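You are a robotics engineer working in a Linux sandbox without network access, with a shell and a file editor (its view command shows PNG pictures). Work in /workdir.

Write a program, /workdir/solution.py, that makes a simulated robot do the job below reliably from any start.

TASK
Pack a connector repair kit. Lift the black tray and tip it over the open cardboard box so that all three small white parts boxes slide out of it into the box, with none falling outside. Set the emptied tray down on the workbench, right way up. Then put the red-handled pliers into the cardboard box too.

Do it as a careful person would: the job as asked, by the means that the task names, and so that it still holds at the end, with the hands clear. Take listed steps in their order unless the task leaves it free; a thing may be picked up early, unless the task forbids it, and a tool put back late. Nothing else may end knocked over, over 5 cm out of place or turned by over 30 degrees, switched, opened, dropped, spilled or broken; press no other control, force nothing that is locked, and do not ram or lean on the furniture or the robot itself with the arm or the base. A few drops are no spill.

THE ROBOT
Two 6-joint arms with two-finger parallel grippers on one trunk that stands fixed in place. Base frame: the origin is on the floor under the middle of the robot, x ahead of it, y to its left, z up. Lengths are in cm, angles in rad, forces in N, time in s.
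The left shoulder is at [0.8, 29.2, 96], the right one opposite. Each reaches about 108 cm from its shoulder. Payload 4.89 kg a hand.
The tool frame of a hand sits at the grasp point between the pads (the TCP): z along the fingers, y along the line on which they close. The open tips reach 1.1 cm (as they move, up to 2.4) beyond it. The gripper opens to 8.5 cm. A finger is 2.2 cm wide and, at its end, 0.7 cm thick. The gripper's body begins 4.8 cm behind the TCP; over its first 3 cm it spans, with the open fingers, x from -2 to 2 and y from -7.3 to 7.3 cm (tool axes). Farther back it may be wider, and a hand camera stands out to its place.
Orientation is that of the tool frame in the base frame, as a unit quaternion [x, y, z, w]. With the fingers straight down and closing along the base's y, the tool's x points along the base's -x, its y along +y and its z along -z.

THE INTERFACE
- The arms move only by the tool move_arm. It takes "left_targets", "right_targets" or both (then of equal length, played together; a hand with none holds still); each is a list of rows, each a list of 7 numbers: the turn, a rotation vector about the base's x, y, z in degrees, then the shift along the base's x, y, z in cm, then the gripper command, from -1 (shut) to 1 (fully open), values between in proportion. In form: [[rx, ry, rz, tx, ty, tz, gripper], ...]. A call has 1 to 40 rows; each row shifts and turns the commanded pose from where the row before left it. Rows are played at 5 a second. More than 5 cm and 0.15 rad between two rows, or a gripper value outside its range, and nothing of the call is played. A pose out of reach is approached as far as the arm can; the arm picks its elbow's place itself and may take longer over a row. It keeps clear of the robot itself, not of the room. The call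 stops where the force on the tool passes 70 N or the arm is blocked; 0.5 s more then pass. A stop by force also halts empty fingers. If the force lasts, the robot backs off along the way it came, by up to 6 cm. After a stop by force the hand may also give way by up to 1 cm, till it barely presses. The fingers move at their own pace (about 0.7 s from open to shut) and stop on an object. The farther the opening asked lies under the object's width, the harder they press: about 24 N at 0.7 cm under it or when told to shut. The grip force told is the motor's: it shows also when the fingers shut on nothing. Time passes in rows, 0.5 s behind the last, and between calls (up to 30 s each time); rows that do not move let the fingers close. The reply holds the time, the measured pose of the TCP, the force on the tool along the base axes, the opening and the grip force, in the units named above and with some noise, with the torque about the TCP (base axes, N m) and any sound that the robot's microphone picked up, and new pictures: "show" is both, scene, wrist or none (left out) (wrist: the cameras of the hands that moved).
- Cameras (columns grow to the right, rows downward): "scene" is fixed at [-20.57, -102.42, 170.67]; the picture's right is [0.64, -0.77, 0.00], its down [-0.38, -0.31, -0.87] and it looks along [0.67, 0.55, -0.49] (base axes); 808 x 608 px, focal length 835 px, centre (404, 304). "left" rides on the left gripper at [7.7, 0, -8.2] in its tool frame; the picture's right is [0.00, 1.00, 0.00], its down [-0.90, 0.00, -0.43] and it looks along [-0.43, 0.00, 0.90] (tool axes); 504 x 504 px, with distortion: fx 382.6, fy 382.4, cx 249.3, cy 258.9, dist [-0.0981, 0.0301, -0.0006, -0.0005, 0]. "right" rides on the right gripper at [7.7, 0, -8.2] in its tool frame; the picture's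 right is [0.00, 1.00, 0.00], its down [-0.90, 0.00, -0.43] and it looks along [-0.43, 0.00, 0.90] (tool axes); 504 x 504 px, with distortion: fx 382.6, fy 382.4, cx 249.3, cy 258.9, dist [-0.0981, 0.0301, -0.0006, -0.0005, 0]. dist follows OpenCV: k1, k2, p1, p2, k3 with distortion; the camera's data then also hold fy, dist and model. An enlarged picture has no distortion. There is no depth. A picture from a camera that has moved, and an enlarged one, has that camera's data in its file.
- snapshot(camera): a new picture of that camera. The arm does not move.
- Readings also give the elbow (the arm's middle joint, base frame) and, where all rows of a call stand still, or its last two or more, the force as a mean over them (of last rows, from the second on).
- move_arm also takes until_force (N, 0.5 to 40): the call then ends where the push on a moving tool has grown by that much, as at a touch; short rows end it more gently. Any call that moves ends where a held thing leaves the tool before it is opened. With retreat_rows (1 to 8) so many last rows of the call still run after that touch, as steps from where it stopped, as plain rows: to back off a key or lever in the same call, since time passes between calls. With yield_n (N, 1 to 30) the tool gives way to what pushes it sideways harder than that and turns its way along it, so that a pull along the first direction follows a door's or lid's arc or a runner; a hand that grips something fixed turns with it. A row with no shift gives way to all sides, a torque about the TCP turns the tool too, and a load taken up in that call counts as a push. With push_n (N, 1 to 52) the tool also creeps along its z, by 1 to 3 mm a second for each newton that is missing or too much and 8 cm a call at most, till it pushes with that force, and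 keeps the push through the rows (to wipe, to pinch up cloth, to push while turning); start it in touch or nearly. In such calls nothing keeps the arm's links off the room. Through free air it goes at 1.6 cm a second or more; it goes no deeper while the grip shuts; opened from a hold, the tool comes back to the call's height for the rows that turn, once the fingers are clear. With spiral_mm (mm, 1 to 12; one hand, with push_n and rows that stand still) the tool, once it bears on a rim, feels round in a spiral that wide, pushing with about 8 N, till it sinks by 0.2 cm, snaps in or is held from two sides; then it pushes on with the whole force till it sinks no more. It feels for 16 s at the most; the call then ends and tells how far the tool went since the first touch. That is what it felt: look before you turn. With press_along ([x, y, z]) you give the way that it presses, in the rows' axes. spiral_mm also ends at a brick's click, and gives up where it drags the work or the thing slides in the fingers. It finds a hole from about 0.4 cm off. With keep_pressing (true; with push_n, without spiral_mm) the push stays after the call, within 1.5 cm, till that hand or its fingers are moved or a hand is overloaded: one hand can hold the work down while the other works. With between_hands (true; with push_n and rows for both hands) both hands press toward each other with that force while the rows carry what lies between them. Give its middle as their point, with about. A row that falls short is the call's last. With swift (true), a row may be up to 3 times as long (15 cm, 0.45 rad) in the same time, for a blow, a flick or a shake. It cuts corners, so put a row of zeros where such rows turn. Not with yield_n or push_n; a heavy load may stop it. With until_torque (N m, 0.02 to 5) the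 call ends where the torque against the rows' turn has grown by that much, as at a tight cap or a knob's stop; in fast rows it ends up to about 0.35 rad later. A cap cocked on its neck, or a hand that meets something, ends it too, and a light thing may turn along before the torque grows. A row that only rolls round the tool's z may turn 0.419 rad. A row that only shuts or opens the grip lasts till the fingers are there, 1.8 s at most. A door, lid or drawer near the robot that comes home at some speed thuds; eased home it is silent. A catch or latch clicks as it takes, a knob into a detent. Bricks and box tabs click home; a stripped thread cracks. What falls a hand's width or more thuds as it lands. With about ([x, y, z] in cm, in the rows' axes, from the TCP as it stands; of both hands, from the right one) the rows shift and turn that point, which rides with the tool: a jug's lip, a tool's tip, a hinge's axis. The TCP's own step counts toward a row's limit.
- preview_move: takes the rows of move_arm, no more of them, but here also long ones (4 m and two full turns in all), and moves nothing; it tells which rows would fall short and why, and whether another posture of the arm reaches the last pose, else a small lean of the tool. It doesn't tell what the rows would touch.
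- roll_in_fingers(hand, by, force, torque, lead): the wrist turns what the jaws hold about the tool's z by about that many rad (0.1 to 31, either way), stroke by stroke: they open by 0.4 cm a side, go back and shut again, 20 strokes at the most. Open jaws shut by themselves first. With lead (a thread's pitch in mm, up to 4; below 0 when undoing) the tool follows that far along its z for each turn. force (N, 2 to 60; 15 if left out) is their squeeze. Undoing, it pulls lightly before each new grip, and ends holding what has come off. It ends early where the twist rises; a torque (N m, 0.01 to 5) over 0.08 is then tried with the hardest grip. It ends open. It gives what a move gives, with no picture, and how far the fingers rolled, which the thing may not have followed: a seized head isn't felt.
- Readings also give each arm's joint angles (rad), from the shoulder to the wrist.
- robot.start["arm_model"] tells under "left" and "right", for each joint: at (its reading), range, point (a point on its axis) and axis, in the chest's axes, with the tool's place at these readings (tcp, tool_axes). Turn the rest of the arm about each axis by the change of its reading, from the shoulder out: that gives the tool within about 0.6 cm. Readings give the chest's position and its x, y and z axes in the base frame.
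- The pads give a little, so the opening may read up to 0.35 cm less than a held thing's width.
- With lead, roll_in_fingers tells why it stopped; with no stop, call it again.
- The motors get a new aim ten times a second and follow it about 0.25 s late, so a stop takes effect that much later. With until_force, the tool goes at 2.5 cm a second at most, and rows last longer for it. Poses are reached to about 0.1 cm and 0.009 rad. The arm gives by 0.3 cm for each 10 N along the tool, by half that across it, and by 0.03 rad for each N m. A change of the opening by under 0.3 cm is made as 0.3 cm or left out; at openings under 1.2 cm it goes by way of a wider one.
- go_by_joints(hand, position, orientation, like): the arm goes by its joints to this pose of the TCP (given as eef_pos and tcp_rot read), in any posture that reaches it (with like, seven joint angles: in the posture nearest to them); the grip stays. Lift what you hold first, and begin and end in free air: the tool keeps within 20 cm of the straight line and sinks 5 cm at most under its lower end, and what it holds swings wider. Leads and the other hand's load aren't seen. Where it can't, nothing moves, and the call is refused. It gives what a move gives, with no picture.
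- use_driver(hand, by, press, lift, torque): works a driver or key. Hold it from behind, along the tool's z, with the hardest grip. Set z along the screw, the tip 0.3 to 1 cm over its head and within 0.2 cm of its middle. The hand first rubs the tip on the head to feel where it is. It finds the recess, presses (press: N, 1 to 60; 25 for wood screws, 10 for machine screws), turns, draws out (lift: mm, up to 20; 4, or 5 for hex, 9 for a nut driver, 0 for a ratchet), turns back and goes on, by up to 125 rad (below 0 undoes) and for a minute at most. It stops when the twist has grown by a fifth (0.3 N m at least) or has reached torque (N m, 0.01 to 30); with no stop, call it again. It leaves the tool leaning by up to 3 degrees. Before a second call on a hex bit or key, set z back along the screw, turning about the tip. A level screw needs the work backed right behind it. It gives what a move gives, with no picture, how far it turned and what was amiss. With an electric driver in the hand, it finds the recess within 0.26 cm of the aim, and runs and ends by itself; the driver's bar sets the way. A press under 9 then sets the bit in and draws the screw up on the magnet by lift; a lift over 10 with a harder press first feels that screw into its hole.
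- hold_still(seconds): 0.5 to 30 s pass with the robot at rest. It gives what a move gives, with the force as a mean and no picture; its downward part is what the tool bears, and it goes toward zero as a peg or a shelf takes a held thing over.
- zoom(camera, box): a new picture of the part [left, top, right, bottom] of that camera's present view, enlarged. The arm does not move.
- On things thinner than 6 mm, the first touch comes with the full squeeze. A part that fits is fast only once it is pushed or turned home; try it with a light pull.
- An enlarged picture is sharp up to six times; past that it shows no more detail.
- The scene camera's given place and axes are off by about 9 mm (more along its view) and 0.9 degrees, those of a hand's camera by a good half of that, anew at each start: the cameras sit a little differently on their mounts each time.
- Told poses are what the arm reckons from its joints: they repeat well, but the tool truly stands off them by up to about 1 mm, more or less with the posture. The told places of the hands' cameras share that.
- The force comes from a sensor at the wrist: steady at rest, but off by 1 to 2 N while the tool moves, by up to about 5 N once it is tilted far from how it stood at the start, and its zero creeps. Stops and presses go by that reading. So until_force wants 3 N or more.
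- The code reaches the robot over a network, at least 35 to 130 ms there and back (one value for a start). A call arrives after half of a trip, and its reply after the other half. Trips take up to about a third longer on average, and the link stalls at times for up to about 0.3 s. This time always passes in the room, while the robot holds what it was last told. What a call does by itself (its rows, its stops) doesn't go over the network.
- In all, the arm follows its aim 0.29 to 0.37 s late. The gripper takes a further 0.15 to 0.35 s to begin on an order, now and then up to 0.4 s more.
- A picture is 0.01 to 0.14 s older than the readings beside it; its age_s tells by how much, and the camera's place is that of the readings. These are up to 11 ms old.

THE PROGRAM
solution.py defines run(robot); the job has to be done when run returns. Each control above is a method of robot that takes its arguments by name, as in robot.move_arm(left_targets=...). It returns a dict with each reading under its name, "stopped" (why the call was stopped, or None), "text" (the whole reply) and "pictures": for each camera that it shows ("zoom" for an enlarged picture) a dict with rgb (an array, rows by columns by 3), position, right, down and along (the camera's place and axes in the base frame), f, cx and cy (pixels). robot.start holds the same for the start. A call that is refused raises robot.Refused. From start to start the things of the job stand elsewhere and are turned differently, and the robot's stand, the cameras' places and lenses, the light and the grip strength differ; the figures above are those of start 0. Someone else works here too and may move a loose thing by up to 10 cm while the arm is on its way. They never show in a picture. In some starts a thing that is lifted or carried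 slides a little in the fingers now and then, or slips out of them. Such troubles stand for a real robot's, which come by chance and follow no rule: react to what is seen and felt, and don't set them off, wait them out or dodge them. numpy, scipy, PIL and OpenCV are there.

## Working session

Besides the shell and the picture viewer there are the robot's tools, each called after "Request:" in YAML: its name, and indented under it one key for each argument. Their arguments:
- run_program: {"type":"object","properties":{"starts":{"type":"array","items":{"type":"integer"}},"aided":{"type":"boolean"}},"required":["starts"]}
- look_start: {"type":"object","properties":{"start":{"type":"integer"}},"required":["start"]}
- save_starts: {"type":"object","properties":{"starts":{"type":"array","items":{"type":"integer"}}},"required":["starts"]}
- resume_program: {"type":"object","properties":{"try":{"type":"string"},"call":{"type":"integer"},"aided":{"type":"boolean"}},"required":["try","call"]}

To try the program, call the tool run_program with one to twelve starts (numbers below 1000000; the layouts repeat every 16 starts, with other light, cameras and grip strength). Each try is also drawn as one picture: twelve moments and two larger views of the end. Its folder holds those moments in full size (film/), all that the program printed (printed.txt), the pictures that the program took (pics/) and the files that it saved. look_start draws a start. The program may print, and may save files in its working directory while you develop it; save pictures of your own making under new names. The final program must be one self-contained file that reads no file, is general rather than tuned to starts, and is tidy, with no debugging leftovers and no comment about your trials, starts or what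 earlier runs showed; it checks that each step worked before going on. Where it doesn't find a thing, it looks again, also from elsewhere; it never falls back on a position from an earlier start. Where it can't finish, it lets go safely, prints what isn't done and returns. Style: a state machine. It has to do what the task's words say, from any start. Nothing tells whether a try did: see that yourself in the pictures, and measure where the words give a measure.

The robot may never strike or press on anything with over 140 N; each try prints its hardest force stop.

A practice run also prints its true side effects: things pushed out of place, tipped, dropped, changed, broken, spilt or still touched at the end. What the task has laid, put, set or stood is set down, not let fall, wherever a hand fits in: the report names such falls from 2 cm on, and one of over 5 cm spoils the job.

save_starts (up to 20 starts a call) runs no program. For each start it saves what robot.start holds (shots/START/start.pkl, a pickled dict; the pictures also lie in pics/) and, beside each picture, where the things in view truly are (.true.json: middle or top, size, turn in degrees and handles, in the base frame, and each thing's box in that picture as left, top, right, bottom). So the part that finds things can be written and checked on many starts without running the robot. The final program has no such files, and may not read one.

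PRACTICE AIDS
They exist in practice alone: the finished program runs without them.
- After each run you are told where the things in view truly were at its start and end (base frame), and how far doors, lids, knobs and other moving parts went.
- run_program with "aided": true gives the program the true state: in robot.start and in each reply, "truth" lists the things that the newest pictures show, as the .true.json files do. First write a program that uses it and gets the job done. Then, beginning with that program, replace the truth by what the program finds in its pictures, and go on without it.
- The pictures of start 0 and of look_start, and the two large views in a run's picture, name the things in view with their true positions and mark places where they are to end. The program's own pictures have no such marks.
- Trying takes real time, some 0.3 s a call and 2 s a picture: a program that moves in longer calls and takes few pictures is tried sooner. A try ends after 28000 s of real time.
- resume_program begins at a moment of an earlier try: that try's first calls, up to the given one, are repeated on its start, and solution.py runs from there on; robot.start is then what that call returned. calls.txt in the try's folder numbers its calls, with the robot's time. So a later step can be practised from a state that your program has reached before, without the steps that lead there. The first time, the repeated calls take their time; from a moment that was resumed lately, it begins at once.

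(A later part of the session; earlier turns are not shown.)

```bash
    def run(self):
        state, visits = self.survey, Counter()
        while state is not None and visits[state] < MOST_VISITS:
            visits[state] += 1
            try:
                state = state()
            except self.troubles as trouble:
                print(f"{state.__name__}: {trouble}")
                state = self.after_setback(state)
        self.withdraw()
        print("Not done: " + "; ".join(self.open_items.values()) if self.open_items else "Done.")

    def after_setback(self, state):
        if self.left.held:
            return self.set_tray_down
        if self.right.held:
            return self.lay_pliers
        if state in (self.survey, self.inspect_box):
            return state
        if state in (self.inspect_pliers, self.grip_pliers, self.lay_pliers):
            return self.inspect_pliers
        return self.inspect_tray

    def withdraw(self):
        """Put back whatever is still held, and take both hands clear."""
        for hand in (self.left, self.right):
            try:
                if hand.held:
                    place = compose(hand.held.state, hand.hold)
                    self.carry(hand, place)
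                    hand.lower(place)
                    hand.let_go()
                y = 0.75 * hand.base[1]
                hand.aim((54, y, 132), (76, y, BENCH_Z))
            except self.troubles as trouble:
                print(f"withdraw: {trouble}")

    # ---- looking

    def leads(self, hand, thing):
        """Where to look closely: where the thing was last seen, then what wide looks suggest."""
        if thing.state is not None:
            yield thing.state[:3]
        for y in thing.sweep:
            fit = thing.find([hand.look_from((56, y, 134), (77, y, BENCH_Z))])
            if fit and fit.support > 0.45:
                yield fit.state[:3]
        if thing.box:
            yield thing.box.state[:3]

    def locate(self, hand, thing):
        """Find a thing in two close pictures."""
        if self.watcher is hand:
            self.watcher = None
        for lead in self.leads(hand, thing):
            for _ in range(2):
                target = at_height(lead, RIM_Z if thing is self.box else BENCH_Z)
                self.views = [hand.look_from(
                    (lead[0] - thing.eye_back, lead[1] + side * 6 * hand.outward, thing.eye_z), target)
                    for side in (1, -1)]
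                fit = thing.find(self.views)
                if fit and thing.convinces(fit):
                    thing.state = fit.state
                    return
                if not fit or fit.support < 0.45 or np.linalg.norm((fit.state[:3] - lead)[:2]) < 4:
                    break
                lead = fit.state[:3]
        raise Setback(f"found no sign of {thing.name}")

    def watch_box(self, hand):
        """Put a hand beside the box, out of the other's way, with the box in its view."""
        x, y = self.box.state[:2]
        view = hand.look_from((x - 12, y + hand.outward * 36, 130), (x, y, RIM_Z - 2),
                              -hand.outward * np.radians(70))
        self.watcher, self.watched = hand, self.box.fit([view], self.box.state).state

    def box_has_moved(self):
        """Compare the box with the watching hand's earlier picture, and follow it if it has moved."""
        view = self.watcher.look()
        fit = self.box.fit([view], self.watched, (2.5, 1.5, 0.8))
        if fit.support > 0.55 and not differ(self.watched, fit.state, 1.5, 0.1):
            return False
        fit = self.box.find([view])
        if not fit or fit.support < 0.55:
            raise Setback("the cardboard box is out of sight")
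        change = fit.state - self.watched
        change[5] = wrap(change[5], np.pi)
        self.box.state, self.watched = self.box.state + change, self.watched + change
        return differ(change, np.zeros(6), 1.5, 0.1)

    # ---- taking and carrying

    def choose_grasp(self, hand, thing):
        """The cheapest grasp for which the hand has room and which has not failed yet."""
        options = []
        for grasp in thing.grasps(self.views):
            pose = grasp_pose(thing, grasp, grasp.openings[0])
            room = min(hand.room(pose, grasp.openings[0], self.box),
                       hand.room(drawn_back(pose, 5.0), FULL_OPENING, self.box))
            failures = sum(not differ(pose, miss, 1.2, 0.2) for miss in thing.misses)
            if room > 0.3:
                options.append((grasp.cost + 0.15 * abs(pose[5]) + tilt_of(pose)
                                - 0.6 * min(room, 2.0) + 1.2 * failures, grasp))
        if not options:
            raise Setback(f"there is no room to take {thing.name}")
        return min(options, key=lambda option: option[0])[1]

    def pick_up(self, hand, thing):
        grasp = self.choose_grasp(hand, thing)
        pose = grasp_pose(thing, grasp, grasp.openings[0])
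        thing.misses.append(pose)
        hand.travel(drawn_back(pose, 5.0))
        fit = thing.fit([hand.look()], thing.state, (1.8, 1.0, 0.6, 0.5))
        if (fit.support < 0.65 or fit.weakest < 0.3 or differ(thing.state, fit.state, 2.0, 0.12)
                or abs(fit.state[6] - thing.state[6]) > 0.06):
            raise Setback(f"a close look did not show {thing.name} in the same place")
        if self.box_has_moved():
            raise Setback("the cardboard box has moved")
        thing.state = fit.state
        hand.take(thing, grasp)
        thing.misses.clear()

    def over_rim(self, hand, pose):
        """The pose, raised until the held thing would pass over the box."""
        held = np.append(compose(pose, relative(hand.hold, np.zeros(6))), 0)
        lowest = hand.held.vertices(held)[:, 2].min()
        return hand.overhead(pose, pose[2] + RIM_Z + hand.held.headroom - lowest)

    def across(self, hand, start, end):
        return [hand.within_reach(pose) for pose in hand.between(start, end, 8)]

    def carry(self, hand, pose, above=5.0):
        """Bring the held thing up, over and down to just above a pose."""
        hand.move(*self.across(hand, self.over_rim(hand, hand.pose), self.over_rim(hand, pose)),
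                  hand.within_reach(raised(pose, above), 0.3), step=3.0, swing=0.1)

    # ---- the tray

    def survey(self):
        self.left.aim((56, 30, 134), (77, 30, BENCH_Z))
        self.locate(self.right, self.box)
        self.watch_box(self.right)
        return self.inspect_tray

    def inspect_tray(self):
        tray = self.tray
        self.locate(self.left, tray)
        if self.home is None:
            self.home = tray.state.copy()
        self.tray_is_full = tray.parts(self.views) > 0.3
        if self.tray_is_full or not tray.is_set_down or not tray.lies_on_bench():
            return self.grip_tray
        del self.open_items["tray"]
        return self.inspect_box

    def grip_tray(self):
        self.pick_up(self.left, self.tray)
        hold = self.left.hold
        by_long_wall = abs(hold[1]) > 6.0 and hold[1] * np.cos(hold[5]) < 0 and tilt_of(hold) < 0.15
        return self.carry_tray if self.tray_is_full and by_long_wall else self.set_tray_down

    def pour_poses(self, *tilts):
        """The left hand's poses that tilt the tray toward the robot, with its lip over the box."""
        side = np.sign(self.left.hold[1])
        outward = wrap(self.box.state[5] + np.pi / 2, np.pi)
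        lip = np.array([0, -side * TRAY_SIZE[1] / 2, TRAY_HEIGHT])
        poses = []
        for tilt in tilts:
            beyond, over = (np.interp(tilt, POUR_PATH[:, 0], POUR_PATH[:, i]) for i in (1, 2))
            tray = pose_at(at_height(self.box.state[:2] + beyond * heading(outward), RIM_Z + over),
                           outward - side * np.pi / 2, lean_toward(outward, np.radians(tilt)))
            poses.append(self.left.within_reach(
                compose(shifted(tray, -axes_of(tray) @ lip), self.left.hold)))
        return poses

    def carry_tray(self):
        """Up over the free front strip of the bench, across to the box, and tilt to the brim."""
        hand = self.left
        top = hand.pose
        if self.box.distance(self.tray.vertices(self.tray.state)).min() > 5:
            top[0] += self.home[0] - 4.0 - self.tray.state[0]
        hand.move(*self.across(hand, self.over_rim(hand, top), *self.pour_poses(40)),
                  *self.pour_poses(52, 65, 78, BRIM_TILT), step=2.5, swing=0.08)
        return self.aim_tray

    def aim_tray(self):
        if not self.box_has_moved():
            return self.tip_tray
        self.left.move(*self.pour_poses(BRIM_TILT), step=2.0, swing=0.08)
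        return self.aim_tray

    def tip_tray(self):
        hand = self.left
        lip = to_base(hand.held_pose, [0, -np.sign(hand.hold[1]) * TRAY_SIZE[1] / 2, TRAY_HEIGHT])
        if self.box.distance(lip) > -5.0:
            raise Setback("the tray's lip is not well over the box")
        hand.move(*self.pour_poses(108, 118), swing=0.036)
        hand.move(*self.pour_poses(108, 90, 65), step=3.0, swing=0.11)
        return self.set_tray_down

    def tray_place(self):
        """The left hand's pose that sets the tray down at its home, or as near as there is room."""
        hand = self.left
        options = []
        for half, dx, dy in product((0, np.pi), (0, -1.5, -3, 2), (0, 2, -2, 4, -4)):
            tray = state_at(self.home[0] + dx, self.home[1] + dy, BENCH_Z, self.home[5] + half)
            pose = compose(tray, hand.hold)
            outline = to_base(tray, lattice(np.linspace(-11, 11, 9), np.linspace(-7.5, 7.5, 7), 0))
            room = min(hand.room(raised(pose, 5.0), 2.5, self.box), hand.room(pose, 2.5, self.box),
                       self.box.distance(outline).min() - FLAP_OUT)
            failures = sum(not differ(pose, miss, 3.0, 0.2) for miss in self.tray.misses)
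            options.append((np.hypot(dx, dy) + 5 * abs(pose[5] - hand.pose[5]) + 10 * failures
                            + 100 * (room < 0.3) - 3 * min(room, 2.0), pose))
        return min(options, key=lambda option: option[0])[1]

    def set_tray_down(self):
        hand = self.left
        place = self.tray_place()
        self.carry(hand, place)
        if hand.lower(place) > 2.5:
            self.tray.misses.append(place)
            raise Setback("something is in the tray's place")
        self.tray.state[:6] = compose(place, relative(hand.hold, np.zeros(6)))
        hand.let_go()
        self.tray.is_set_down = True
        return self.inspect_tray

    # ---- the pliers

    def inspect_box(self):
        self.locate(self.right, self.box)
        self.contents = self.box.contents(self.views)
        print("dbg in box", self.contents.sum() * self.box.cell ** 2 / PART_AREA)
        if self.contents.sum() * self.box.cell ** 2 > 2.2 * PART_AREA:
            del self.open_items["parts"]
        self.watch_box(self.left)
        return self.inspect_pliers

    def inspect_pliers(self):
        pliers = self.pliers
        self.locate(self.right, pliers)
        handles = pliers.vertices(pliers.state)
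        is_inside = self.box.distance(handles).max() < 0 and handles[:, 2].max() < RIM_Z
        if not (is_inside and pliers.is_set_down):
            return self.grip_pliers
        del self.open_items["pliers"]
        return None

    def grip_pliers(self):
        self.pick_up(self.right, self.pliers)
        return self.lay_pliers

    def pliers_place(self):
        """The right hand's pose at the box's floor, where the pliers will lie flat and steady.

        That is across the tops of the parts boxes, or on a clear stretch of the floor.
        """
        hand, box = self.right, self.box
        along = np.arange(-8.5, PLIERS_TIP, 0.5)
        footprint = lattice(along, np.arange(-2.5, 2.6, 0.5), 0)
        spots = lattice(np.arange(-4, 4.1), np.arange(-6, 6.1), 0).reshape(-1, 3)
        near_parts = cv2.dilate(self.contents.astype(np.uint8), np.ones((17, 17), np.uint8))
        options = []
        for yaw in np.radians(np.arange(0, 360, 15)):
            under = footprint @ rotation([0, 0, yaw]).T + spots[:, None, None]
            margins = -rectangle_distance(under, BOX_SIZE).max((1, 2)) - BOX_WALL
            cells = np.round((under - box.inside[0, 0]) / box.cell).astype(int)[..., :2]
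            cells = tuple(np.moveaxis(np.clip(cells, 0, np.subtract(near_parts.shape, 1)), -1, 0))
            borne = self.contents[cells].mean(2)
            on_top = np.minimum(borne[:, along < -2].mean(1), borne[:, along > 2].mean(1))
            scores = np.maximum(on_top + borne.mean(1), 1.4 * ~near_parts[cells].any((1, 2)))
            options += [(score + 0.1 * min(margin, 4), spot, yaw)
                        for score, margin, spot in zip(scores, margins, spots) if margin > 1.8]
        places = []
        for score, spot, yaw in sorted(options, key=lambda option: -option[0]):
            pose = compose(compose(box.state, pose_at(spot + [0, 0, 0.5], yaw)), hand.hold)
            room = min(hand.room(raised(pose, z), hand.opening + 2, box) for z in (0, 10))
            if room > 0.8 and all(differ(pose, miss, 3.0, 0.5) for miss in self.pliers.misses):
                places.append((score + 0.1 * min(room, 3) - 0.1 * abs(pose[5] - hand.pose[5]), pose))
            if len(places) == 20:
                break
        if not places:
            raise Setback("there is no room for the pliers in the box")
        return max(places, key=lambda place: place[0])[1]

    def lay_pliers(self):
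        hand = self.right
        place = self.pliers_place()
        hand.move(*self.across(hand, self.over_rim(hand, hand.pose), self.over_rim(hand, place)),
                  step=3.0, swing=0.1)
        if self.box_has_moved():
            return self.lay_pliers
        hand.move(raised(place, 10.0), step=2.5)
        height = hand.lower(place)
        print("dbg touch", height)
        if height > (PART_HEIGHT + 2.0 if len(self.pliers.misses) < 2 else 9.0):
            self.pliers.misses.append(place)
            raise Setback("the pliers would not lie flat there")
        self.pliers.state[:6] = hand.held_pose
        hand.let_go()
        self.pliers.is_set_down = True
        return self.inspect_pliers


def run(robot):
    Job(robot).run()
E
cat > dev/tv.py <<'E'
import sys,time,pickle,json,glob,numpy as np
exec(''.join(open(f).read() for f in sorted(glob.glob('/workdir/src/[a-e]_*.py'))))
NAMES={'black tray':Tray,'open cardboard box':Box,'pliers':Pliers}
def truth(T,name):
    t=[t for t in T or [] if t['name']==name]
    if not t: return None
    t=t[0]; p=state_at(*t['centre'][:2],75,np.radians(t['yaw']))
    if name=='pliers': p[:3]=to_base(p,[0,0.75,0])
    return p
def err(p,t,per=np.pi):
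    return None if p is None else np.r_[to_local(t,p[:3]),np.degrees([tilt_of(p),wrap(p[5]-t[5],per),p[6]])]
def start_tint(start,cam):
    return View(pickle.load(open(f'/workdir/shots/{start}/start.pkl','rb'))['pictures'][cam],8.5).tint
np.set_printoptions(precision=2,suppress=True,linewidth=200)
if __name__=='__main__':
  import data
  D=data.load(); res={}; t0=time.time()
  for s in sorted({d['start'] for d in D}):
    tint={c:start_tint(s,c) for c in('left','right')}
    V={d['name']:View(d['pic'],d['width'],tint[d['cam']]) for d in D if d['start']==s}
    T=[t for e in D if e['start']==s for t in e['truth']]
    for name,sets in [('black tray',[['surveyL'],['tray_hi'],['tray_hi','surveyL'],'tray_mid','tray_lo']),('open cardboard box',[['box'],['box_side'],'box_side']),('pliers',[['surveyR'],['pl_hi'],['pl_hi','surveyR'],'pl_mid','pl_lo'])]:
        th=NAMES[name](); t=truth(T,name)
        for k in sets:
            t1=time.time()
            f=th.fit([V[k]],t+[0.5,-0.5,0,0,0,0.02,0],(1.8,1,.6,.5)) if isinstance(k,str) else th.find([V[n] for n in k])
            res.setdefault((name,str(k)),[]).append(np.r_[err(f.state,t,2*np.pi if name=='pliers' else np.pi),f[1:],time.time()-t1])
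  for k,r in res.items():
    r=np.array(r); print(k,'\n   mean',r.mean(0),'\n   max ',np.abs(r).max(0),'min',r[:,6:9].min(0))
E
cd dev; python3 tv.py
```

```text
('black tray', "['surveyL']") 
   mean [ 0.07  0.07  0.    0.   -0.01  0.    0.99  0.98  1.    0.1 ] 
   max  [0.78 1.28 0.   0.   0.53 0.   1.   1.   1.   0.11] min [0.97 0.9  1.  ]
('black tray', "['tray_hi']") 
   mean [-0.02  0.17  0.    0.    0.04  0.    1.    1.    1.    0.09] 
   max  [0.93 0.68 0.   0.   0.47 0.   1.   1.   1.   0.11] min [1. 1. 1.]
('black tray', "['tray_hi', 'surveyL']") 
   mean [ 0.04  0.14 -0.05  1.27  0.01  0.    0.89  0.76  1.    0.6 ] 
   max  [0.63 0.72 1.33 9.99 0.58 0.   1.   1.   1.   1.18] min [0.76 0.48 1.  ]
('black tray', 'tray_mid') 
   mean [-0.01  0.02  0.    0.    0.03  0.    0.94  0.79  0.58  0.01] 
   max  [1.08 0.48 0.   0.   0.71 0.   1.   1.   0.71 0.01] min [0.67 0.   0.48]
('black tray', 'tray_lo') 
   mean [0.36 0.01 0.   0.   0.3  0.   0.99 1.   0.3  0.01] 
   max  [1.44 0.45 0.   0.   0.81 0.   1.   1.   0.31 0.01] min [0.93 1.   0.29]
('open cardboard box', "['box']") 
   mean [-0.17  0.09  0.    0.    0.09  0.    0.93  0.85  1.    0.12] 
   max  [0.87 0.66 0.   0.   0.81 0.   0.94 0.88 1.   0.18] min [0.88 0.75 1.  ]
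('open cardboard box', "['box_side']") 
   mean [-0.67  0.01  0.    0.   -0.35  0.    0.9   0.78  0.82  0.16] 
   max  [1.36 0.71 0.   0.   0.85 0.   0.91 0.79 0.84 0.2 ] min [0.86 0.77 0.8 ]
('open cardboard box', 'box_side') 
   mean [-0.58  0.02  0.    0.   -0.39  0.    0.87  0.72  0.82  0.01] 
   max  [1.31 0.7  0.   0.   0.93 0.   0.91 0.79 0.84 0.01] min [0.54 0.   0.8 ]
('pliers', "['surveyR']") 
   mean [-0.19 -0.06  0.    0.    0.14  0.33  0.99  0.99  1.    0.2 ] 
   max  [0.62 1.08 0.   0.   1.28 0.53 1.   1.   1.   0.25] min [0.92 0.93 0.95]
('pliers', "['pl_hi']") 
   mean [-0.13 -0.03  0.    0.    0.08  0.29  1.    1.    1.    0.19] 
   max  [0.55 0.58 0.   0.   0.86 0.46 1.   1.   1.   0.25] min [0.99 1.   1.  ]
('pliers', "['pl_hi', 'surveyR']") 
   mean [-0.19  0.04  0.08  0.46  0.14  0.32  1.    0.99  1.    0.2 ] 
   max  [0.7  0.75 0.91 5.52 0.48 0.54 1.   1.   1.   0.28] min [0.97 0.95 0.98]
('pliers', 'pl_mid') 
   mean [-0.15  0.03  0.    0.    0.1   0.28  0.99  1.    1.    0.01] 
   max  [0.53 0.46 0.   0.   0.68 0.58 1.   1.   1.   0.01] min [0.93 0.95 1.  ]
('pliers', 'pl_lo') 
   mean [-0.08  0.02  0.    0.    0.11  0.33  0.98  0.99  1.    0.01] 
   max  [0.47 0.39 0.   0.   0.69 0.71 1.   1.   1.   0.02] min [0.88 0.89 1.  ]
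```

```bash
cd /workdir; ls; ls src dev runs 2>/dev/null | head -120; wc -l src/*.py
```

```text
__pycache__
dev
pics
runs
shots
solution.py
src
start0
dev:
build.sh
data.py
dbg.py
e1.py
e2.py
head.py
kin.py
lib.py
mont.py
src_v1
sum.py
tt.py
tv.py
wrap.py

runs:
002_start0
003_start3
004_start3
005_start16
005_start17
005_start18
005_start19
005_start20
005_start21
005_start22
005_start23
005_start24
005_start25
005_start26
005_start27
006_start1
009_start1
010_start0
010_start2
010_start3
010_start4
010_start5
010_start6
010_start7
010_start8
011_start7
012_start10
012_start11
012_start12
012_start13
012_start14
012_start15
012_start16
012_start17
012_start18
012_start19
012_start8
012_start9

src:
a_head.py
b_geom.py
c_vision.py
d_hand.py
e_job.py
   35 src/a_head.py
   95 src/b_geom.py
  356 src/c_vision.py
  248 src/d_hand.py
  340 src/e_job.py
 1074 total
```

```bash
cd /workdir; cat src/a_head.py src/b_geom.py src/c_vision.py
```

```text
"""Pack a connector repair kit.

The left hand pinches the black tray by a long wall, tips the three parts boxes into the cardboard
box and sets the tray down again.  The right hand then lays the pliers into the box.  Whichever
hand is free watches the box.  All things are found in the pictures of the hand cameras.

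Lengths are in cm, angles in rad, forces in N.  A pose is (x, y, z, lean_x, lean_y, yaw): a turn by
yaw about the vertical, then a lean given as a level rotation vector.  A thing's own frame has its
origin in the middle of its underside and x along its length.  A hand's own frame has its origin at
the TCP, y along the line on which the fingers close and z from the fingers to the wrist.
"""
from collections import Counter, namedtuple
from itertools import product

import cv2
import numpy as np
from scipy.spatial.transform import Rotation

BENCH_Z = 75.0
BENCH_AREA = (52.0, 108.0, -100.0, 75.0)  # the x and y range that is searched
FLOOR_TINT = np.array([-0.01, -0.16])  # log of red over green and over blue, less the bench top's

TRAY_SIZE, TRAY_HEIGHT, TRAY_WALL = np.array([22.5, 15.0]), 3.0, 0.35
BOX_SIZE, BOX_HEIGHT, BOX_WALL = np.array([27.8, 23.6]), 16.0, 0.7
FLAP_OUT, FLAP_DROP = 1.5, 8.0  # the flaps hang down outside the walls
RIM_Z = BENCH_Z + BOX_HEIGHT
PART_AREA, PART_HEIGHT = 7.5 * 5.5, 3.5
# The middle line of one handle of the shut pliers; their jaws point along x.
HANDLE_LINE = np.array([[-7.65, 2.03], [-5.0, 2.03], [-2.0, 1.87], [0.0, 1.63], [1.2, 1.45]])
HANDLE_RADIUS, HANDLE_Z = 0.65, 0.8
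PLIERS_HINGE, PLIERS_TIP, MOST_SPREAD = 4.9, 8.8, 0.3


class Setback(Exception):
    """A step did not work out; the state machine looks again and goes on from what it sees."""


# ------------------------------------------------------------------------------------ geometry

def rotation(vector):
    return cv2.Rodrigues(np.array(vector, float))[0]


def wrap(angle, period=2 * np.pi):
    return (angle + period / 2) % period - period / 2


def heading(yaw):
    return np.array([np.cos(yaw), np.sin(yaw)])


def unit(vectors):
    return vectors / np.linalg.norm(vectors, axis=-1, keepdims=True)


def pose_at(position, yaw=0.0, lean=(0.0, 0.0)):
    return np.array([*position, *lean, yaw], float)


def lean_toward(yaw, angle):
    """The lean that swings what points down toward this heading."""
    return angle * heading(yaw - np.pi / 2)


def tilt_of(pose):
    return np.hypot(pose[3], pose[4])


def axes_of(pose):
    return rotation([pose[3], pose[4], 0]) @ rotation([0, 0, pose[5]])


def pose_from(position, axes):
    up = axes[:, 2]
    lean = np.arccos(np.clip(up[2], -1, 1)) * heading(np.arctan2(up[0], -up[1]))
    level = rotation([*-lean, 0]) @ axes
    return pose_at(position, np.arctan2(level[1, 0], level[0, 0]), lean)


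def to_base(pose, points):
    return np.asarray(points, float) @ axes_of(pose).T + pose[:3]


def to_local(pose, points):
    return (np.asarray(points, float) - pose[:3]) @ axes_of(pose)


def compose(pose, local):
    """A pose given in the frame of another one, in the base frame."""
    return pose_from(to_base(pose, local[:3]), axes_of(pose) @ axes_of(local))


def relative(pose, other):
    """The other pose in the frame of the first."""
    return pose_from(to_local(pose, other[:3]), axes_of(pose).T @ axes_of(other))


def shifted(pose, offset):
    return np.concatenate([pose[:3] + offset, pose[3:]])


def raised(pose, height):
    return shifted(pose, [0, 0, height])


def drawn_back(pose, distance):
    return shifted(pose, distance * axes_of(pose)[:, 2])


def differ(pose, other, distance, angle):
    return np.linalg.norm(pose[:2] - other[:2]) > distance or abs(wrap(pose[5] - other[5])) > angle


def at_height(xy, z):
    xy = np.asarray(xy, float)
    return np.concatenate([xy[..., :2], np.full(xy.shape[:-1] + (1,), z)], -1)


def lattice(xs, ys, z):
    return at_height(np.stack(np.meshgrid(xs, ys, indexing="ij"), -1), z)


def corners(size, z):
    return at_height(np.array([[1, 1], [-1, 1], [-1, -1], [1, -1]]) * size / 2, z)


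def rectangle_distance(points, size):
    """Signed distance to a rectangle about the origin, below zero inside."""
    over = np.abs(points[..., :2]) - size / 2
    return np.linalg.norm(np.maximum(over, 0), axis=-1) + np.minimum(over.max(-1), 0)


# -------------------------------------------------------------------------------------- seeing

def soft_step(value, edge, width):
    return 0.5 + 0.5 * np.tanh((value - edge) / width)


class View:
    """One picture of a hand camera, with its colours taken relative to the bench top's.

    Without a tint, the camera's colour cast is measured on the floor before the bench.
    """

    def __init__(self, picture, opening, tint=None):
        self.picture = picture
        self.eye = np.asarray(picture["position"], float)
        rgb = cv2.GaussianBlur(picture["rgb"].astype(np.float32), (0, 0), 0.7)
        log = np.log(rgb + 6)
        self.usable = self.beside_fingers(opening)
        chroma = log[..., :1] - log[..., 1:]
        self.tint = self.floor_tint(chroma) - FLOOR_TINT if tint is None else tint
        chroma[rgb[..., 2] > 248] = self.tint  # overexposed pixels tell nothing of the colour
        over_green, self.warm = np.moveaxis(chroma - self.tint, -1, 0)
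        self.red = soft_step(over_green, 0.55, 0.15) * soft_step(self.warm - over_green, 0.5, -0.15)
        self.brown = (soft_step(self.warm, 0.36, 0.1) * soft_step(over_green, 0.5, -0.1)
                      * soft_step(over_green, -0.05, 0.05))
        self.dim = -(log + [0, *self.tint]).max(2)
        bench = (np.hypot(over_green, self.warm) < 0.1) & self.usable
        level = np.percentile(self.dim[bench if bench.mean() > 0.02 else self.usable], 30)
        self.black = soft_step(self.dim, level + 0.6, 0.2) * (1 - self.brown)
        self.white = 1 - soft_step(self.dim, level + 0.4, 0.1)

    def beside_fingers(self, opening):
        """The pixels that the fingers cannot cover."""
        rows, columns = np.indices(self.picture["rgb"].shape[:2])
        below = (rows - self.picture["cy"]) / self.picture["f"]
        aside = np.abs(columns - self.picture["cx"]) / self.picture["f"]
        return (below < 0.05 + 0.007 * opening) | (aside < (opening / 2 - 0.6) / 10.5)

    def floor_tint(self, chroma):
        """The commonest colour on the near side of the bench."""
        points = lattice(np.arange(0, BENCH_AREA[0], 0.5), np.arange(-90, 90, 0.5), BENCH_Z)
        green, blue = (self.sample(chroma[..., i], points).ravel() for i in (0, 1))
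        bins = np.arange(-1.0, 0.5, 0.01)
        counts = cv2.GaussianBlur(np.histogram2d(green, blue, (bins, bins))[0], (0, 0), 1.5)
        return bins[list(np.unravel_index(counts.argmax(), counts.shape))] + 0.005

    def pixels(self, points):
        p = self.picture
        ray = np.asarray(points, float) - self.eye
        depth = np.maximum(ray @ p["along"], 1e-3)
        x, y = np.clip(ray @ p["right"] / depth, -2, 2), np.clip(ray @ p["down"] / depth, -2, 2)
        k1, k2, p1, p2, k3 = p.get("dist", np.zeros(5))
        r2 = x * x + y * y
        radial = 1 + r2 * (k1 + r2 * (k2 + r2 * k3))
        column = p["f"] * (x * radial + 2 * p1 * x * y + p2 * (r2 + 2 * x * x)) + p["cx"]
        row = p.get("fy", p["f"]) * (y * radial + p1 * (r2 + 2 * y * y) + 2 * p2 * x * y) + p["cy"]
        return column.astype(np.float32), row.astype(np.float32)

    def sample(self, layer, points):
        """A layer's values where these points of the base frame show; NaN where they don't."""
        column, row = (np.atleast_2d(a) for a in self.pixels(points))
        masked = np.where(self.usable, layer, np.nan).astype(np.float32)
        values = cv2.remap(masked, column, row, cv2.INTER_LINEAR, borderValue=np.nan)
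        return values.reshape(np.shape(points)[:-1])

    def onto(self, points, z):
        """Where the sight lines to these points meet the height z."""
        ray = points - self.eye
        return self.eye + ray * (z - self.eye[2]) / np.minimum(ray[..., 2:], -1e-3)

    def matches(self, layer, heights, distance, inner, outer, yaws, count=3):
        """Likely (x, y, yaw) of a flat shape, given by the signed distance to its edge.

        The layer has to be high in the inner range of that distance and low in the outer one.
        """
        cell = 0.45
        xs, ys = np.arange(*BENCH_AREA[:2], cell), np.arange(*BENCH_AREA[2:], cell)
        layers = [self.sample(layer, lattice(xs, ys, z)) for z in heights]
        plan = np.nan_to_num(2 * np.fmin.reduce(layers) - 1)
        span = np.arange(-48, 49) * cell
        scores = []
        for yaw in yaws:
            away = distance(lattice(span, span, 0) @ rotation([0, 0, yaw]))
            on, off = ((low < away) & (away < high) for low, high in (inner, outer))
            kernel = (on / on.sum() - off / off.sum()) / 2
            scores.append(cv2.filter2D(plan, -1, kernel, borderType=cv2.BORDER_CONSTANT))
        score, best_yaw = np.max(scores, 0), yaws[np.argmax(scores, 0)]
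        places = []
        while len(places) < count and score.max() > 0.25:
            i, j = np.unravel_index(score.argmax(), score.shape)
            places.append((xs[i], ys[j], best_yaw[i, j]))
            score[np.hypot(xs[:, None] - xs[i], ys - ys[j]) < 5] = 0
        return places


# support: the share of the visible outline that lies on an edge; weakest: the same for the worst
# of its four sides; seen: the share of the outline that is visible.
Fit = namedtuple("Fit", "state support weakest seen")
# A way to take a thing, in its frame.  The hand's z axis passes through the origin of `line`, the
# fingertips feel their way down to the height `floor` at each of the openings in turn, and the
# shut fingers should read `width`.
Grasp = namedtuple("Grasp", "line floor openings width cost")


class Thing:
    """A model whose outline is fitted to pictures.  Its state is a pose and a hinge's spread."""

    spacing, padding, contrast, tolerance = 0.5, 0.0, 0.3, 0.45
    reaches = (2.5, 1.5, 1.0, 0.6, 0.6)  # how far edges are sought, round by round
    least = Fit(None, support=0.72, weakest=0.3, seen=0.5)
    may_tilt, hinged = True, False
    eye_back, eye_z = 5.0, 116.0  # from where it is seen best

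    def __init__(self, box=None):
        self.box = box
        self.state = None
        self.is_set_down = False
        self.misses = []  # poses of the hand in which a grasp or a set-down has failed

    def lies_on_bench(self):
        return self.state[2] == BENCH_Z and tilt_of(self.state) == 0

    def loops(self, view, vertices):
        """The outline as anticlockwise loops of vertex numbers."""
        flat = view.onto(vertices, BENCH_Z)[:, :2].astype(np.float32)
        return [cv2.convexHull(flat, returnPoints=False)[:, 0]]

    def edges(self, view, vertices, reach):
        """Points of the outline as mixes of vertices, their normals, and how far off an edge is."""
        mixes, directions, one = [], [], np.eye(len(vertices))
        for loop in self.loops(view, vertices):
            for a, b in zip(loop, np.roll(loop, -1)):
                count = round(np.linalg.norm(vertices[b] - vertices[a]) / self.spacing)
                shares = (np.arange(count) + 0.5) / max(count, 1)
                mixes.append(np.outer(1 - shares, one[a]) + np.outer(shares, one[b]))
                directions.append(np.tile(vertices[b] - vertices[a], (count, 1)))
        mixes = np.vstack(mixes)
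        points = mixes @ vertices
        normals = unit(np.cross(np.vstack(directions), view.eye - points))
        steps = np.arange(-reach - 0.3, reach + 0.35, 0.1)
        lines = points[:, None] + (steps[:, None] + self.padding) * normals[:, None]
        profiles = view.sample(self.layer(view), lines)
        seen = ~np.isnan(profiles[:, len(steps) // 2])
        if self.box is not None and self.box.state is not None:
            seen &= ~self.box.hides(view, points)
        drops = np.nan_to_num(sum(profiles[:, i:i - 6] - profiles[:, 6 - i:len(steps) - i]
                                  for i in range(3)) / 3)
        best = (drops * (1 - 0.3 * np.abs(steps[3:-3]) / reach)).argmax(1)
        found = seen & (drops[np.arange(len(best)), best] > self.contrast)
        return mixes, normals, steps[3:-3][best], seen, found

    def fit(self, views, start, reaches=None, free=False):
        """Move the model until its outline lies on edges.  Unless free, it keeps height and lean."""
        state = np.array(start, float)
        holds = np.array([0, 0, *((0.05, 2, 2) if free else (2, 1e7, 1e7)), 0, 0 if self.hinged else 1])
        damping = np.diag(holds + [0.2, 0.2, 0.2, 5, 5, 5, 5])
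        for reach in reaches or self.reaches:
            vertices = self.vertices(state)
            mixes, normals, offsets, seen, found = map(
                np.concatenate, zip(*(self.edges(view, vertices, reach) for view in views)))
            if found.sum() < 10:
                return Fit(np.array(start, float), 0.0, 0.0, seen.mean())
            motions = [(self.vertices(state + 1e-3 * step) - vertices) / 1e-3 for step in np.eye(7)]
            slopes = np.column_stack([((mixes @ motion) * normals).sum(1) for motion in motions])
            misses = offsets
            for width in (reach, reach / 2, reach / 4):
                weighted = slopes.T * found / (1 + (misses / width) ** 2) ** 2
                change = np.linalg.solve(weighted @ slopes + damping,
                                         weighted @ offsets - holds * (state - start))
                misses = offsets - slopes @ change
            state += change
            state[6] = np.clip(state[6], 0, MOST_SPREAD)
        if not free:
            state[2:5] = start[2:5]
        agrees = (found & (np.abs(misses) < self.tolerance))[seen]
        sides = np.round((np.arctan2(normals[:, 1], normals[:, 0]) - state[5]) / (np.pi / 2))[seen] % 4
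        shares = [agrees[sides == side].mean() for side in range(4) if (sides == side).sum() >= 10]
        return Fit(state, agrees.mean(), min(shares, default=0.0), seen.mean())

    def convinces(self, fit):
        return all(value >= least for value, least in zip(fit[1:], self.least[1:]))

    def find(self, views):
        """The best fit in these views, or None.  Two views also give the height and the lean."""
        free = self.may_tilt and len(views) > 1
        fits = []
        for guess in self.guesses(views[0], free):
            fit = self.fit(views, guess, free=free)
            if self.vertices(fit.state)[:, 2].min() > BENCH_Z - 2.5:
                fits.append(fit)
                if min(fit.support, fit.seen) > 0.92 and fit.weakest > 0.8:
                    break
        best = max(fits, default=None, key=lambda fit: (
            self.convinces(fit), (fit.support + 0.2 * fit.weakest) * min(fit.seen + 0.3, 1)))
        if best and free and tilt_of(best.state) < 0.09 and best.state[2] < BENCH_Z + 1.8:
            best.state[2:5] = BENCH_Z, 0, 0
        return best


def state_at(x, y, z, yaw, lean=(0.0, 0.0), spread=0.0):
    return np.append(pose_at((x, y, z), yaw, lean), spread)


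class Box(Thing):
    name = "the cardboard box"
    sweep = (-8, -32, 16)  # the y of the wide looks for it
    reaches = (4.0, 2.5, 1.5, 0.8, 0.8)
    least = Fit(None, support=0.65, weakest=0.3, seen=0.7)
    may_tilt = False
    eye_back, eye_z = 9.0, 132.0
    solid = np.vstack([corners(BOX_SIZE, BOX_HEIGHT), corners(BOX_SIZE - 0.8, 0),
                       corners(BOX_SIZE + [2 * FLAP_OUT, -1], BOX_HEIGHT - FLAP_DROP),
                       corners(BOX_SIZE + [-1, 2 * FLAP_OUT], BOX_HEIGHT - FLAP_DROP)])
    cell = 0.25
    inside = lattice(np.arange(-13, 13.1, cell), np.arange(-11, 11.1, cell), PART_HEIGHT + 0.5)

    def layer(self, view):
        return view.brown

    def vertices(self, state):
        return to_base(state, self.solid)

    def guesses(self, view, free):
        places = view.matches(view.brown, (BENCH_Z, RIM_Z), lambda p: rectangle_distance(p, BOX_SIZE),
                              (-3.5, -0.5), (1.5, 4.5), np.radians(np.arange(0, 180, 10)))
        for (x, y, yaw), quarter in product(places, (0, np.pi / 2)):
            yield state_at(x, y, BENCH_Z, yaw + quarter)

    def distance(self, points):
        """Signed level distance to the outside of the walls."""
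        return rectangle_distance(to_local(self.state, points), BOX_SIZE)

    def hides(self, view, points):
        below, at_rim = self.distance(points), self.distance(view.onto(points, RIM_Z))
        crosses = np.where(below < 0, at_rim > -BOX_WALL, at_rim < FLAP_OUT / 2)
        return crosses & (points[..., 2] < RIM_Z)

    def gap(self, balls):
        """The least distance between balls (x, y, z, radius) and the walls and flaps."""
        plan = self.distance(balls[:, :3])
        plan = np.maximum(np.maximum(plan - FLAP_OUT, -plan - BOX_WALL), 0)
        return (np.hypot(plan, np.maximum(balls[:, 2] - RIM_Z, 0)) - balls[:, 3]).min()

    def contents(self, views):
        """Which cells of `inside` hold something paler than cardboard."""
        points = to_base(self.state, self.inside)
        warm = np.fmax.reduce([np.where(self.hides(view, points), np.nan,
                                        view.sample(view.warm, points)) for view in views])
        if np.isnan(warm).all():
            return np.zeros(warm.shape, bool)
        pale = (warm < np.nanpercentile(warm, 65) - 0.2).astype(np.uint8)
        return cv2.morphologyEx(pale, cv2.MORPH_OPEN, np.ones((3, 3), np.uint8)) > 0


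class Tray(Thing):
    name = "the tray"
    sweep = (30, 6, 54)
    contrast = 0.33
    weights = (0.4, 6.0)
    headroom = 4.0  # over the box's rim, on the way
    solid = np.vstack([corners(TRAY_SIZE, TRAY_HEIGHT), corners(TRAY_SIZE - 0.4, 0.3)])

    def layer(self, view):
        return view.dim

    def vertices(self, state):
        return to_base(state, self.solid)

    def guesses(self, view, free):
        def places(z):
            return view.matches(view.black, (z + 1, z + 3), lambda p: rectangle_distance(p, TRAY_SIZE),
                                (-1.6, 0), (0.8, 2.8), np.radians(np.arange(0, 180, 10)))
        for x, y, yaw in places(BENCH_Z):
            yield state_at(x, y, BENCH_Z, yaw)
        for z in BENCH_Z + np.array([3, 9, 16] if free else []):
            for (x, y, yaw), tilt, quarter in product(places(z), (0.4, 0.9), range(4)):
                yield state_at(x, y, z, yaw, tilt * heading(yaw + quarter * np.pi / 2))

    def whiteness(self, views, local):
        """How surely a parts box fills these places of the tray, from 0 to 1."""
        points = to_base(self.state, at_height(local, TRAY_HEIGHT))
        return np.nan_to_num(np.fmin.reduce([view.sample(view.white, points) for view in views]))

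    def parts(self, views):
        """How many parts boxes the white area inside the tray amounts to."""
        inside = lattice(np.arange(-10, 10.1, 0.25), np.arange(-6.25, 6.3, 0.25), 0)
        return self.whiteness(views, inside).sum() * 0.25 ** 2 / PART_AREA

    def grasps(self, views):
        """Pinches of the walls; the best is the middle of a long wall that faces away."""
        for quarter, offset in product(range(4), (0, -2, 2, -4, 4)):
            outward, is_short = quarter * np.pi / 2, quarter % 2 == 0
            wall = (TRAY_SIZE[quarter % 2] - TRAY_WALL) / 2 * heading(outward)
            frame = pose_at(at_height(wall + offset * heading(outward + np.pi / 2), 1.5), outward)
            room = to_base(frame, lattice(np.arange(-2.3, -0.9, 0.2), np.arange(-1.4, 1.5, 0.2), 0))
            cost = (15 * self.whiteness(views, room).mean() + 0.15 * abs(offset) + 2 * is_short
                    + 0.6 * (1 - np.cos(self.state[5] + outward)))
            for side, lean in product((1, -1), (0, 0.3, -0.3, 0.55, -0.55)):
                line = compose(frame, pose_at((0, 0, 0), side * np.pi / 2, (lean, 0)))
                yield Grasp(line, TRAY_WALL, (2.5,), (0.12, 0.8),
                            cost + 2 * (side < 0 or lean != 0) + 2 * abs(lean))


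class Pliers(Thing):
    name = "the pliers"
    sweep = (-40, -16, -64)
    spacing, padding, tolerance = 0.25, HANDLE_RADIUS - 0.25, 0.22
    reaches = (1.5, 1.0, 0.7, 0.5, 0.5)
    hinged = True
    weights = (0.8, 5.0)
    headroom = 9.0

    def layer(self, view):
        return view.red

    def swung(self, points, spread):
        """Points of the left handle when the pliers are open by this spread on each side."""
        hinge = pose_at((PLIERS_HINGE, 0, 0), -spread)
        return to_base(hinge, at_height(points, HANDLE_Z) - hinge[:3])

    def vertices(self, state):
        spine = HANDLE_LINE + np.outer([-0.2, 0, 0, 0, 0.2], [1, 0])
        left = self.swung(np.vstack([spine - [0, 0.25], spine[::-1] + [0, 0.25]]), state[6])
        return to_base(state, np.vstack([left, left[::-1] * [1, -1, 1]]))

    def loops(self, view, vertices):
        return np.arange(len(vertices)).reshape(2, -1)

    def guesses(self, view, free):
        for z, spread in product(BENCH_Z + np.array([0, 4.5] if free else [0]), (0, 0.26, 0.13)):
            line = self.swung(HANDLE_LINE, spread)

            def distance(points):
                along = np.clip(points[..., 0], line[0, 0], line[-1, 0])
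                across = np.abs(points[..., 1]) - np.interp(along, line[:, 0], line[:, 1])
                return np.hypot(points[..., 0] - along, across) - HANDLE_RADIUS
            for x, y, yaw in view.matches(view.red, (z + HANDLE_Z,), distance, (-1, 0), (0.4, 1.4),
                                          np.radians(np.arange(0, 360, 8)), count=2):
                yield state_at(x, y, z, yaw, spread=spread)
                reverse = [x, y] + line[[0, -1], 0].sum() * heading(yaw)
                yield state_at(*reverse, z, yaw + np.pi)

    def grasps(self, views):
        """Across the front of both handles, near the balance; in a tight spot, across one."""
        spread = self.state[6]
        openings = (6.6,) if spread < 0.05 else (min(6.8 + 10 * spread, 8.5), 5.6)
        for yaw, pitch in product((0, np.pi), (0, 0.3, -0.3, 0.55, -0.55)):
            line = pose_at((0.4 + 4 * spread, 0, HANDLE_Z), yaw, (0, pitch))
            yield Grasp(line, 0.0, openings, (3.6, 5.4), 2 * abs(pitch))
            for side, roll in product((1, -1), (0, 0.22, 0.44)):
                handle = self.swung(HANDLE_LINE[2], spread) * [1, side, 1]
                line = compose(pose_at(handle, -side * (spread + 0.08)),
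                               pose_at((0, 0, 0), yaw, (-side * roll, pitch)))
                yield Grasp(line, 0.0, (2.8, 1.9), (0.7, 1.6), 2 + 2 * abs(pitch) + 4 * roll)
```

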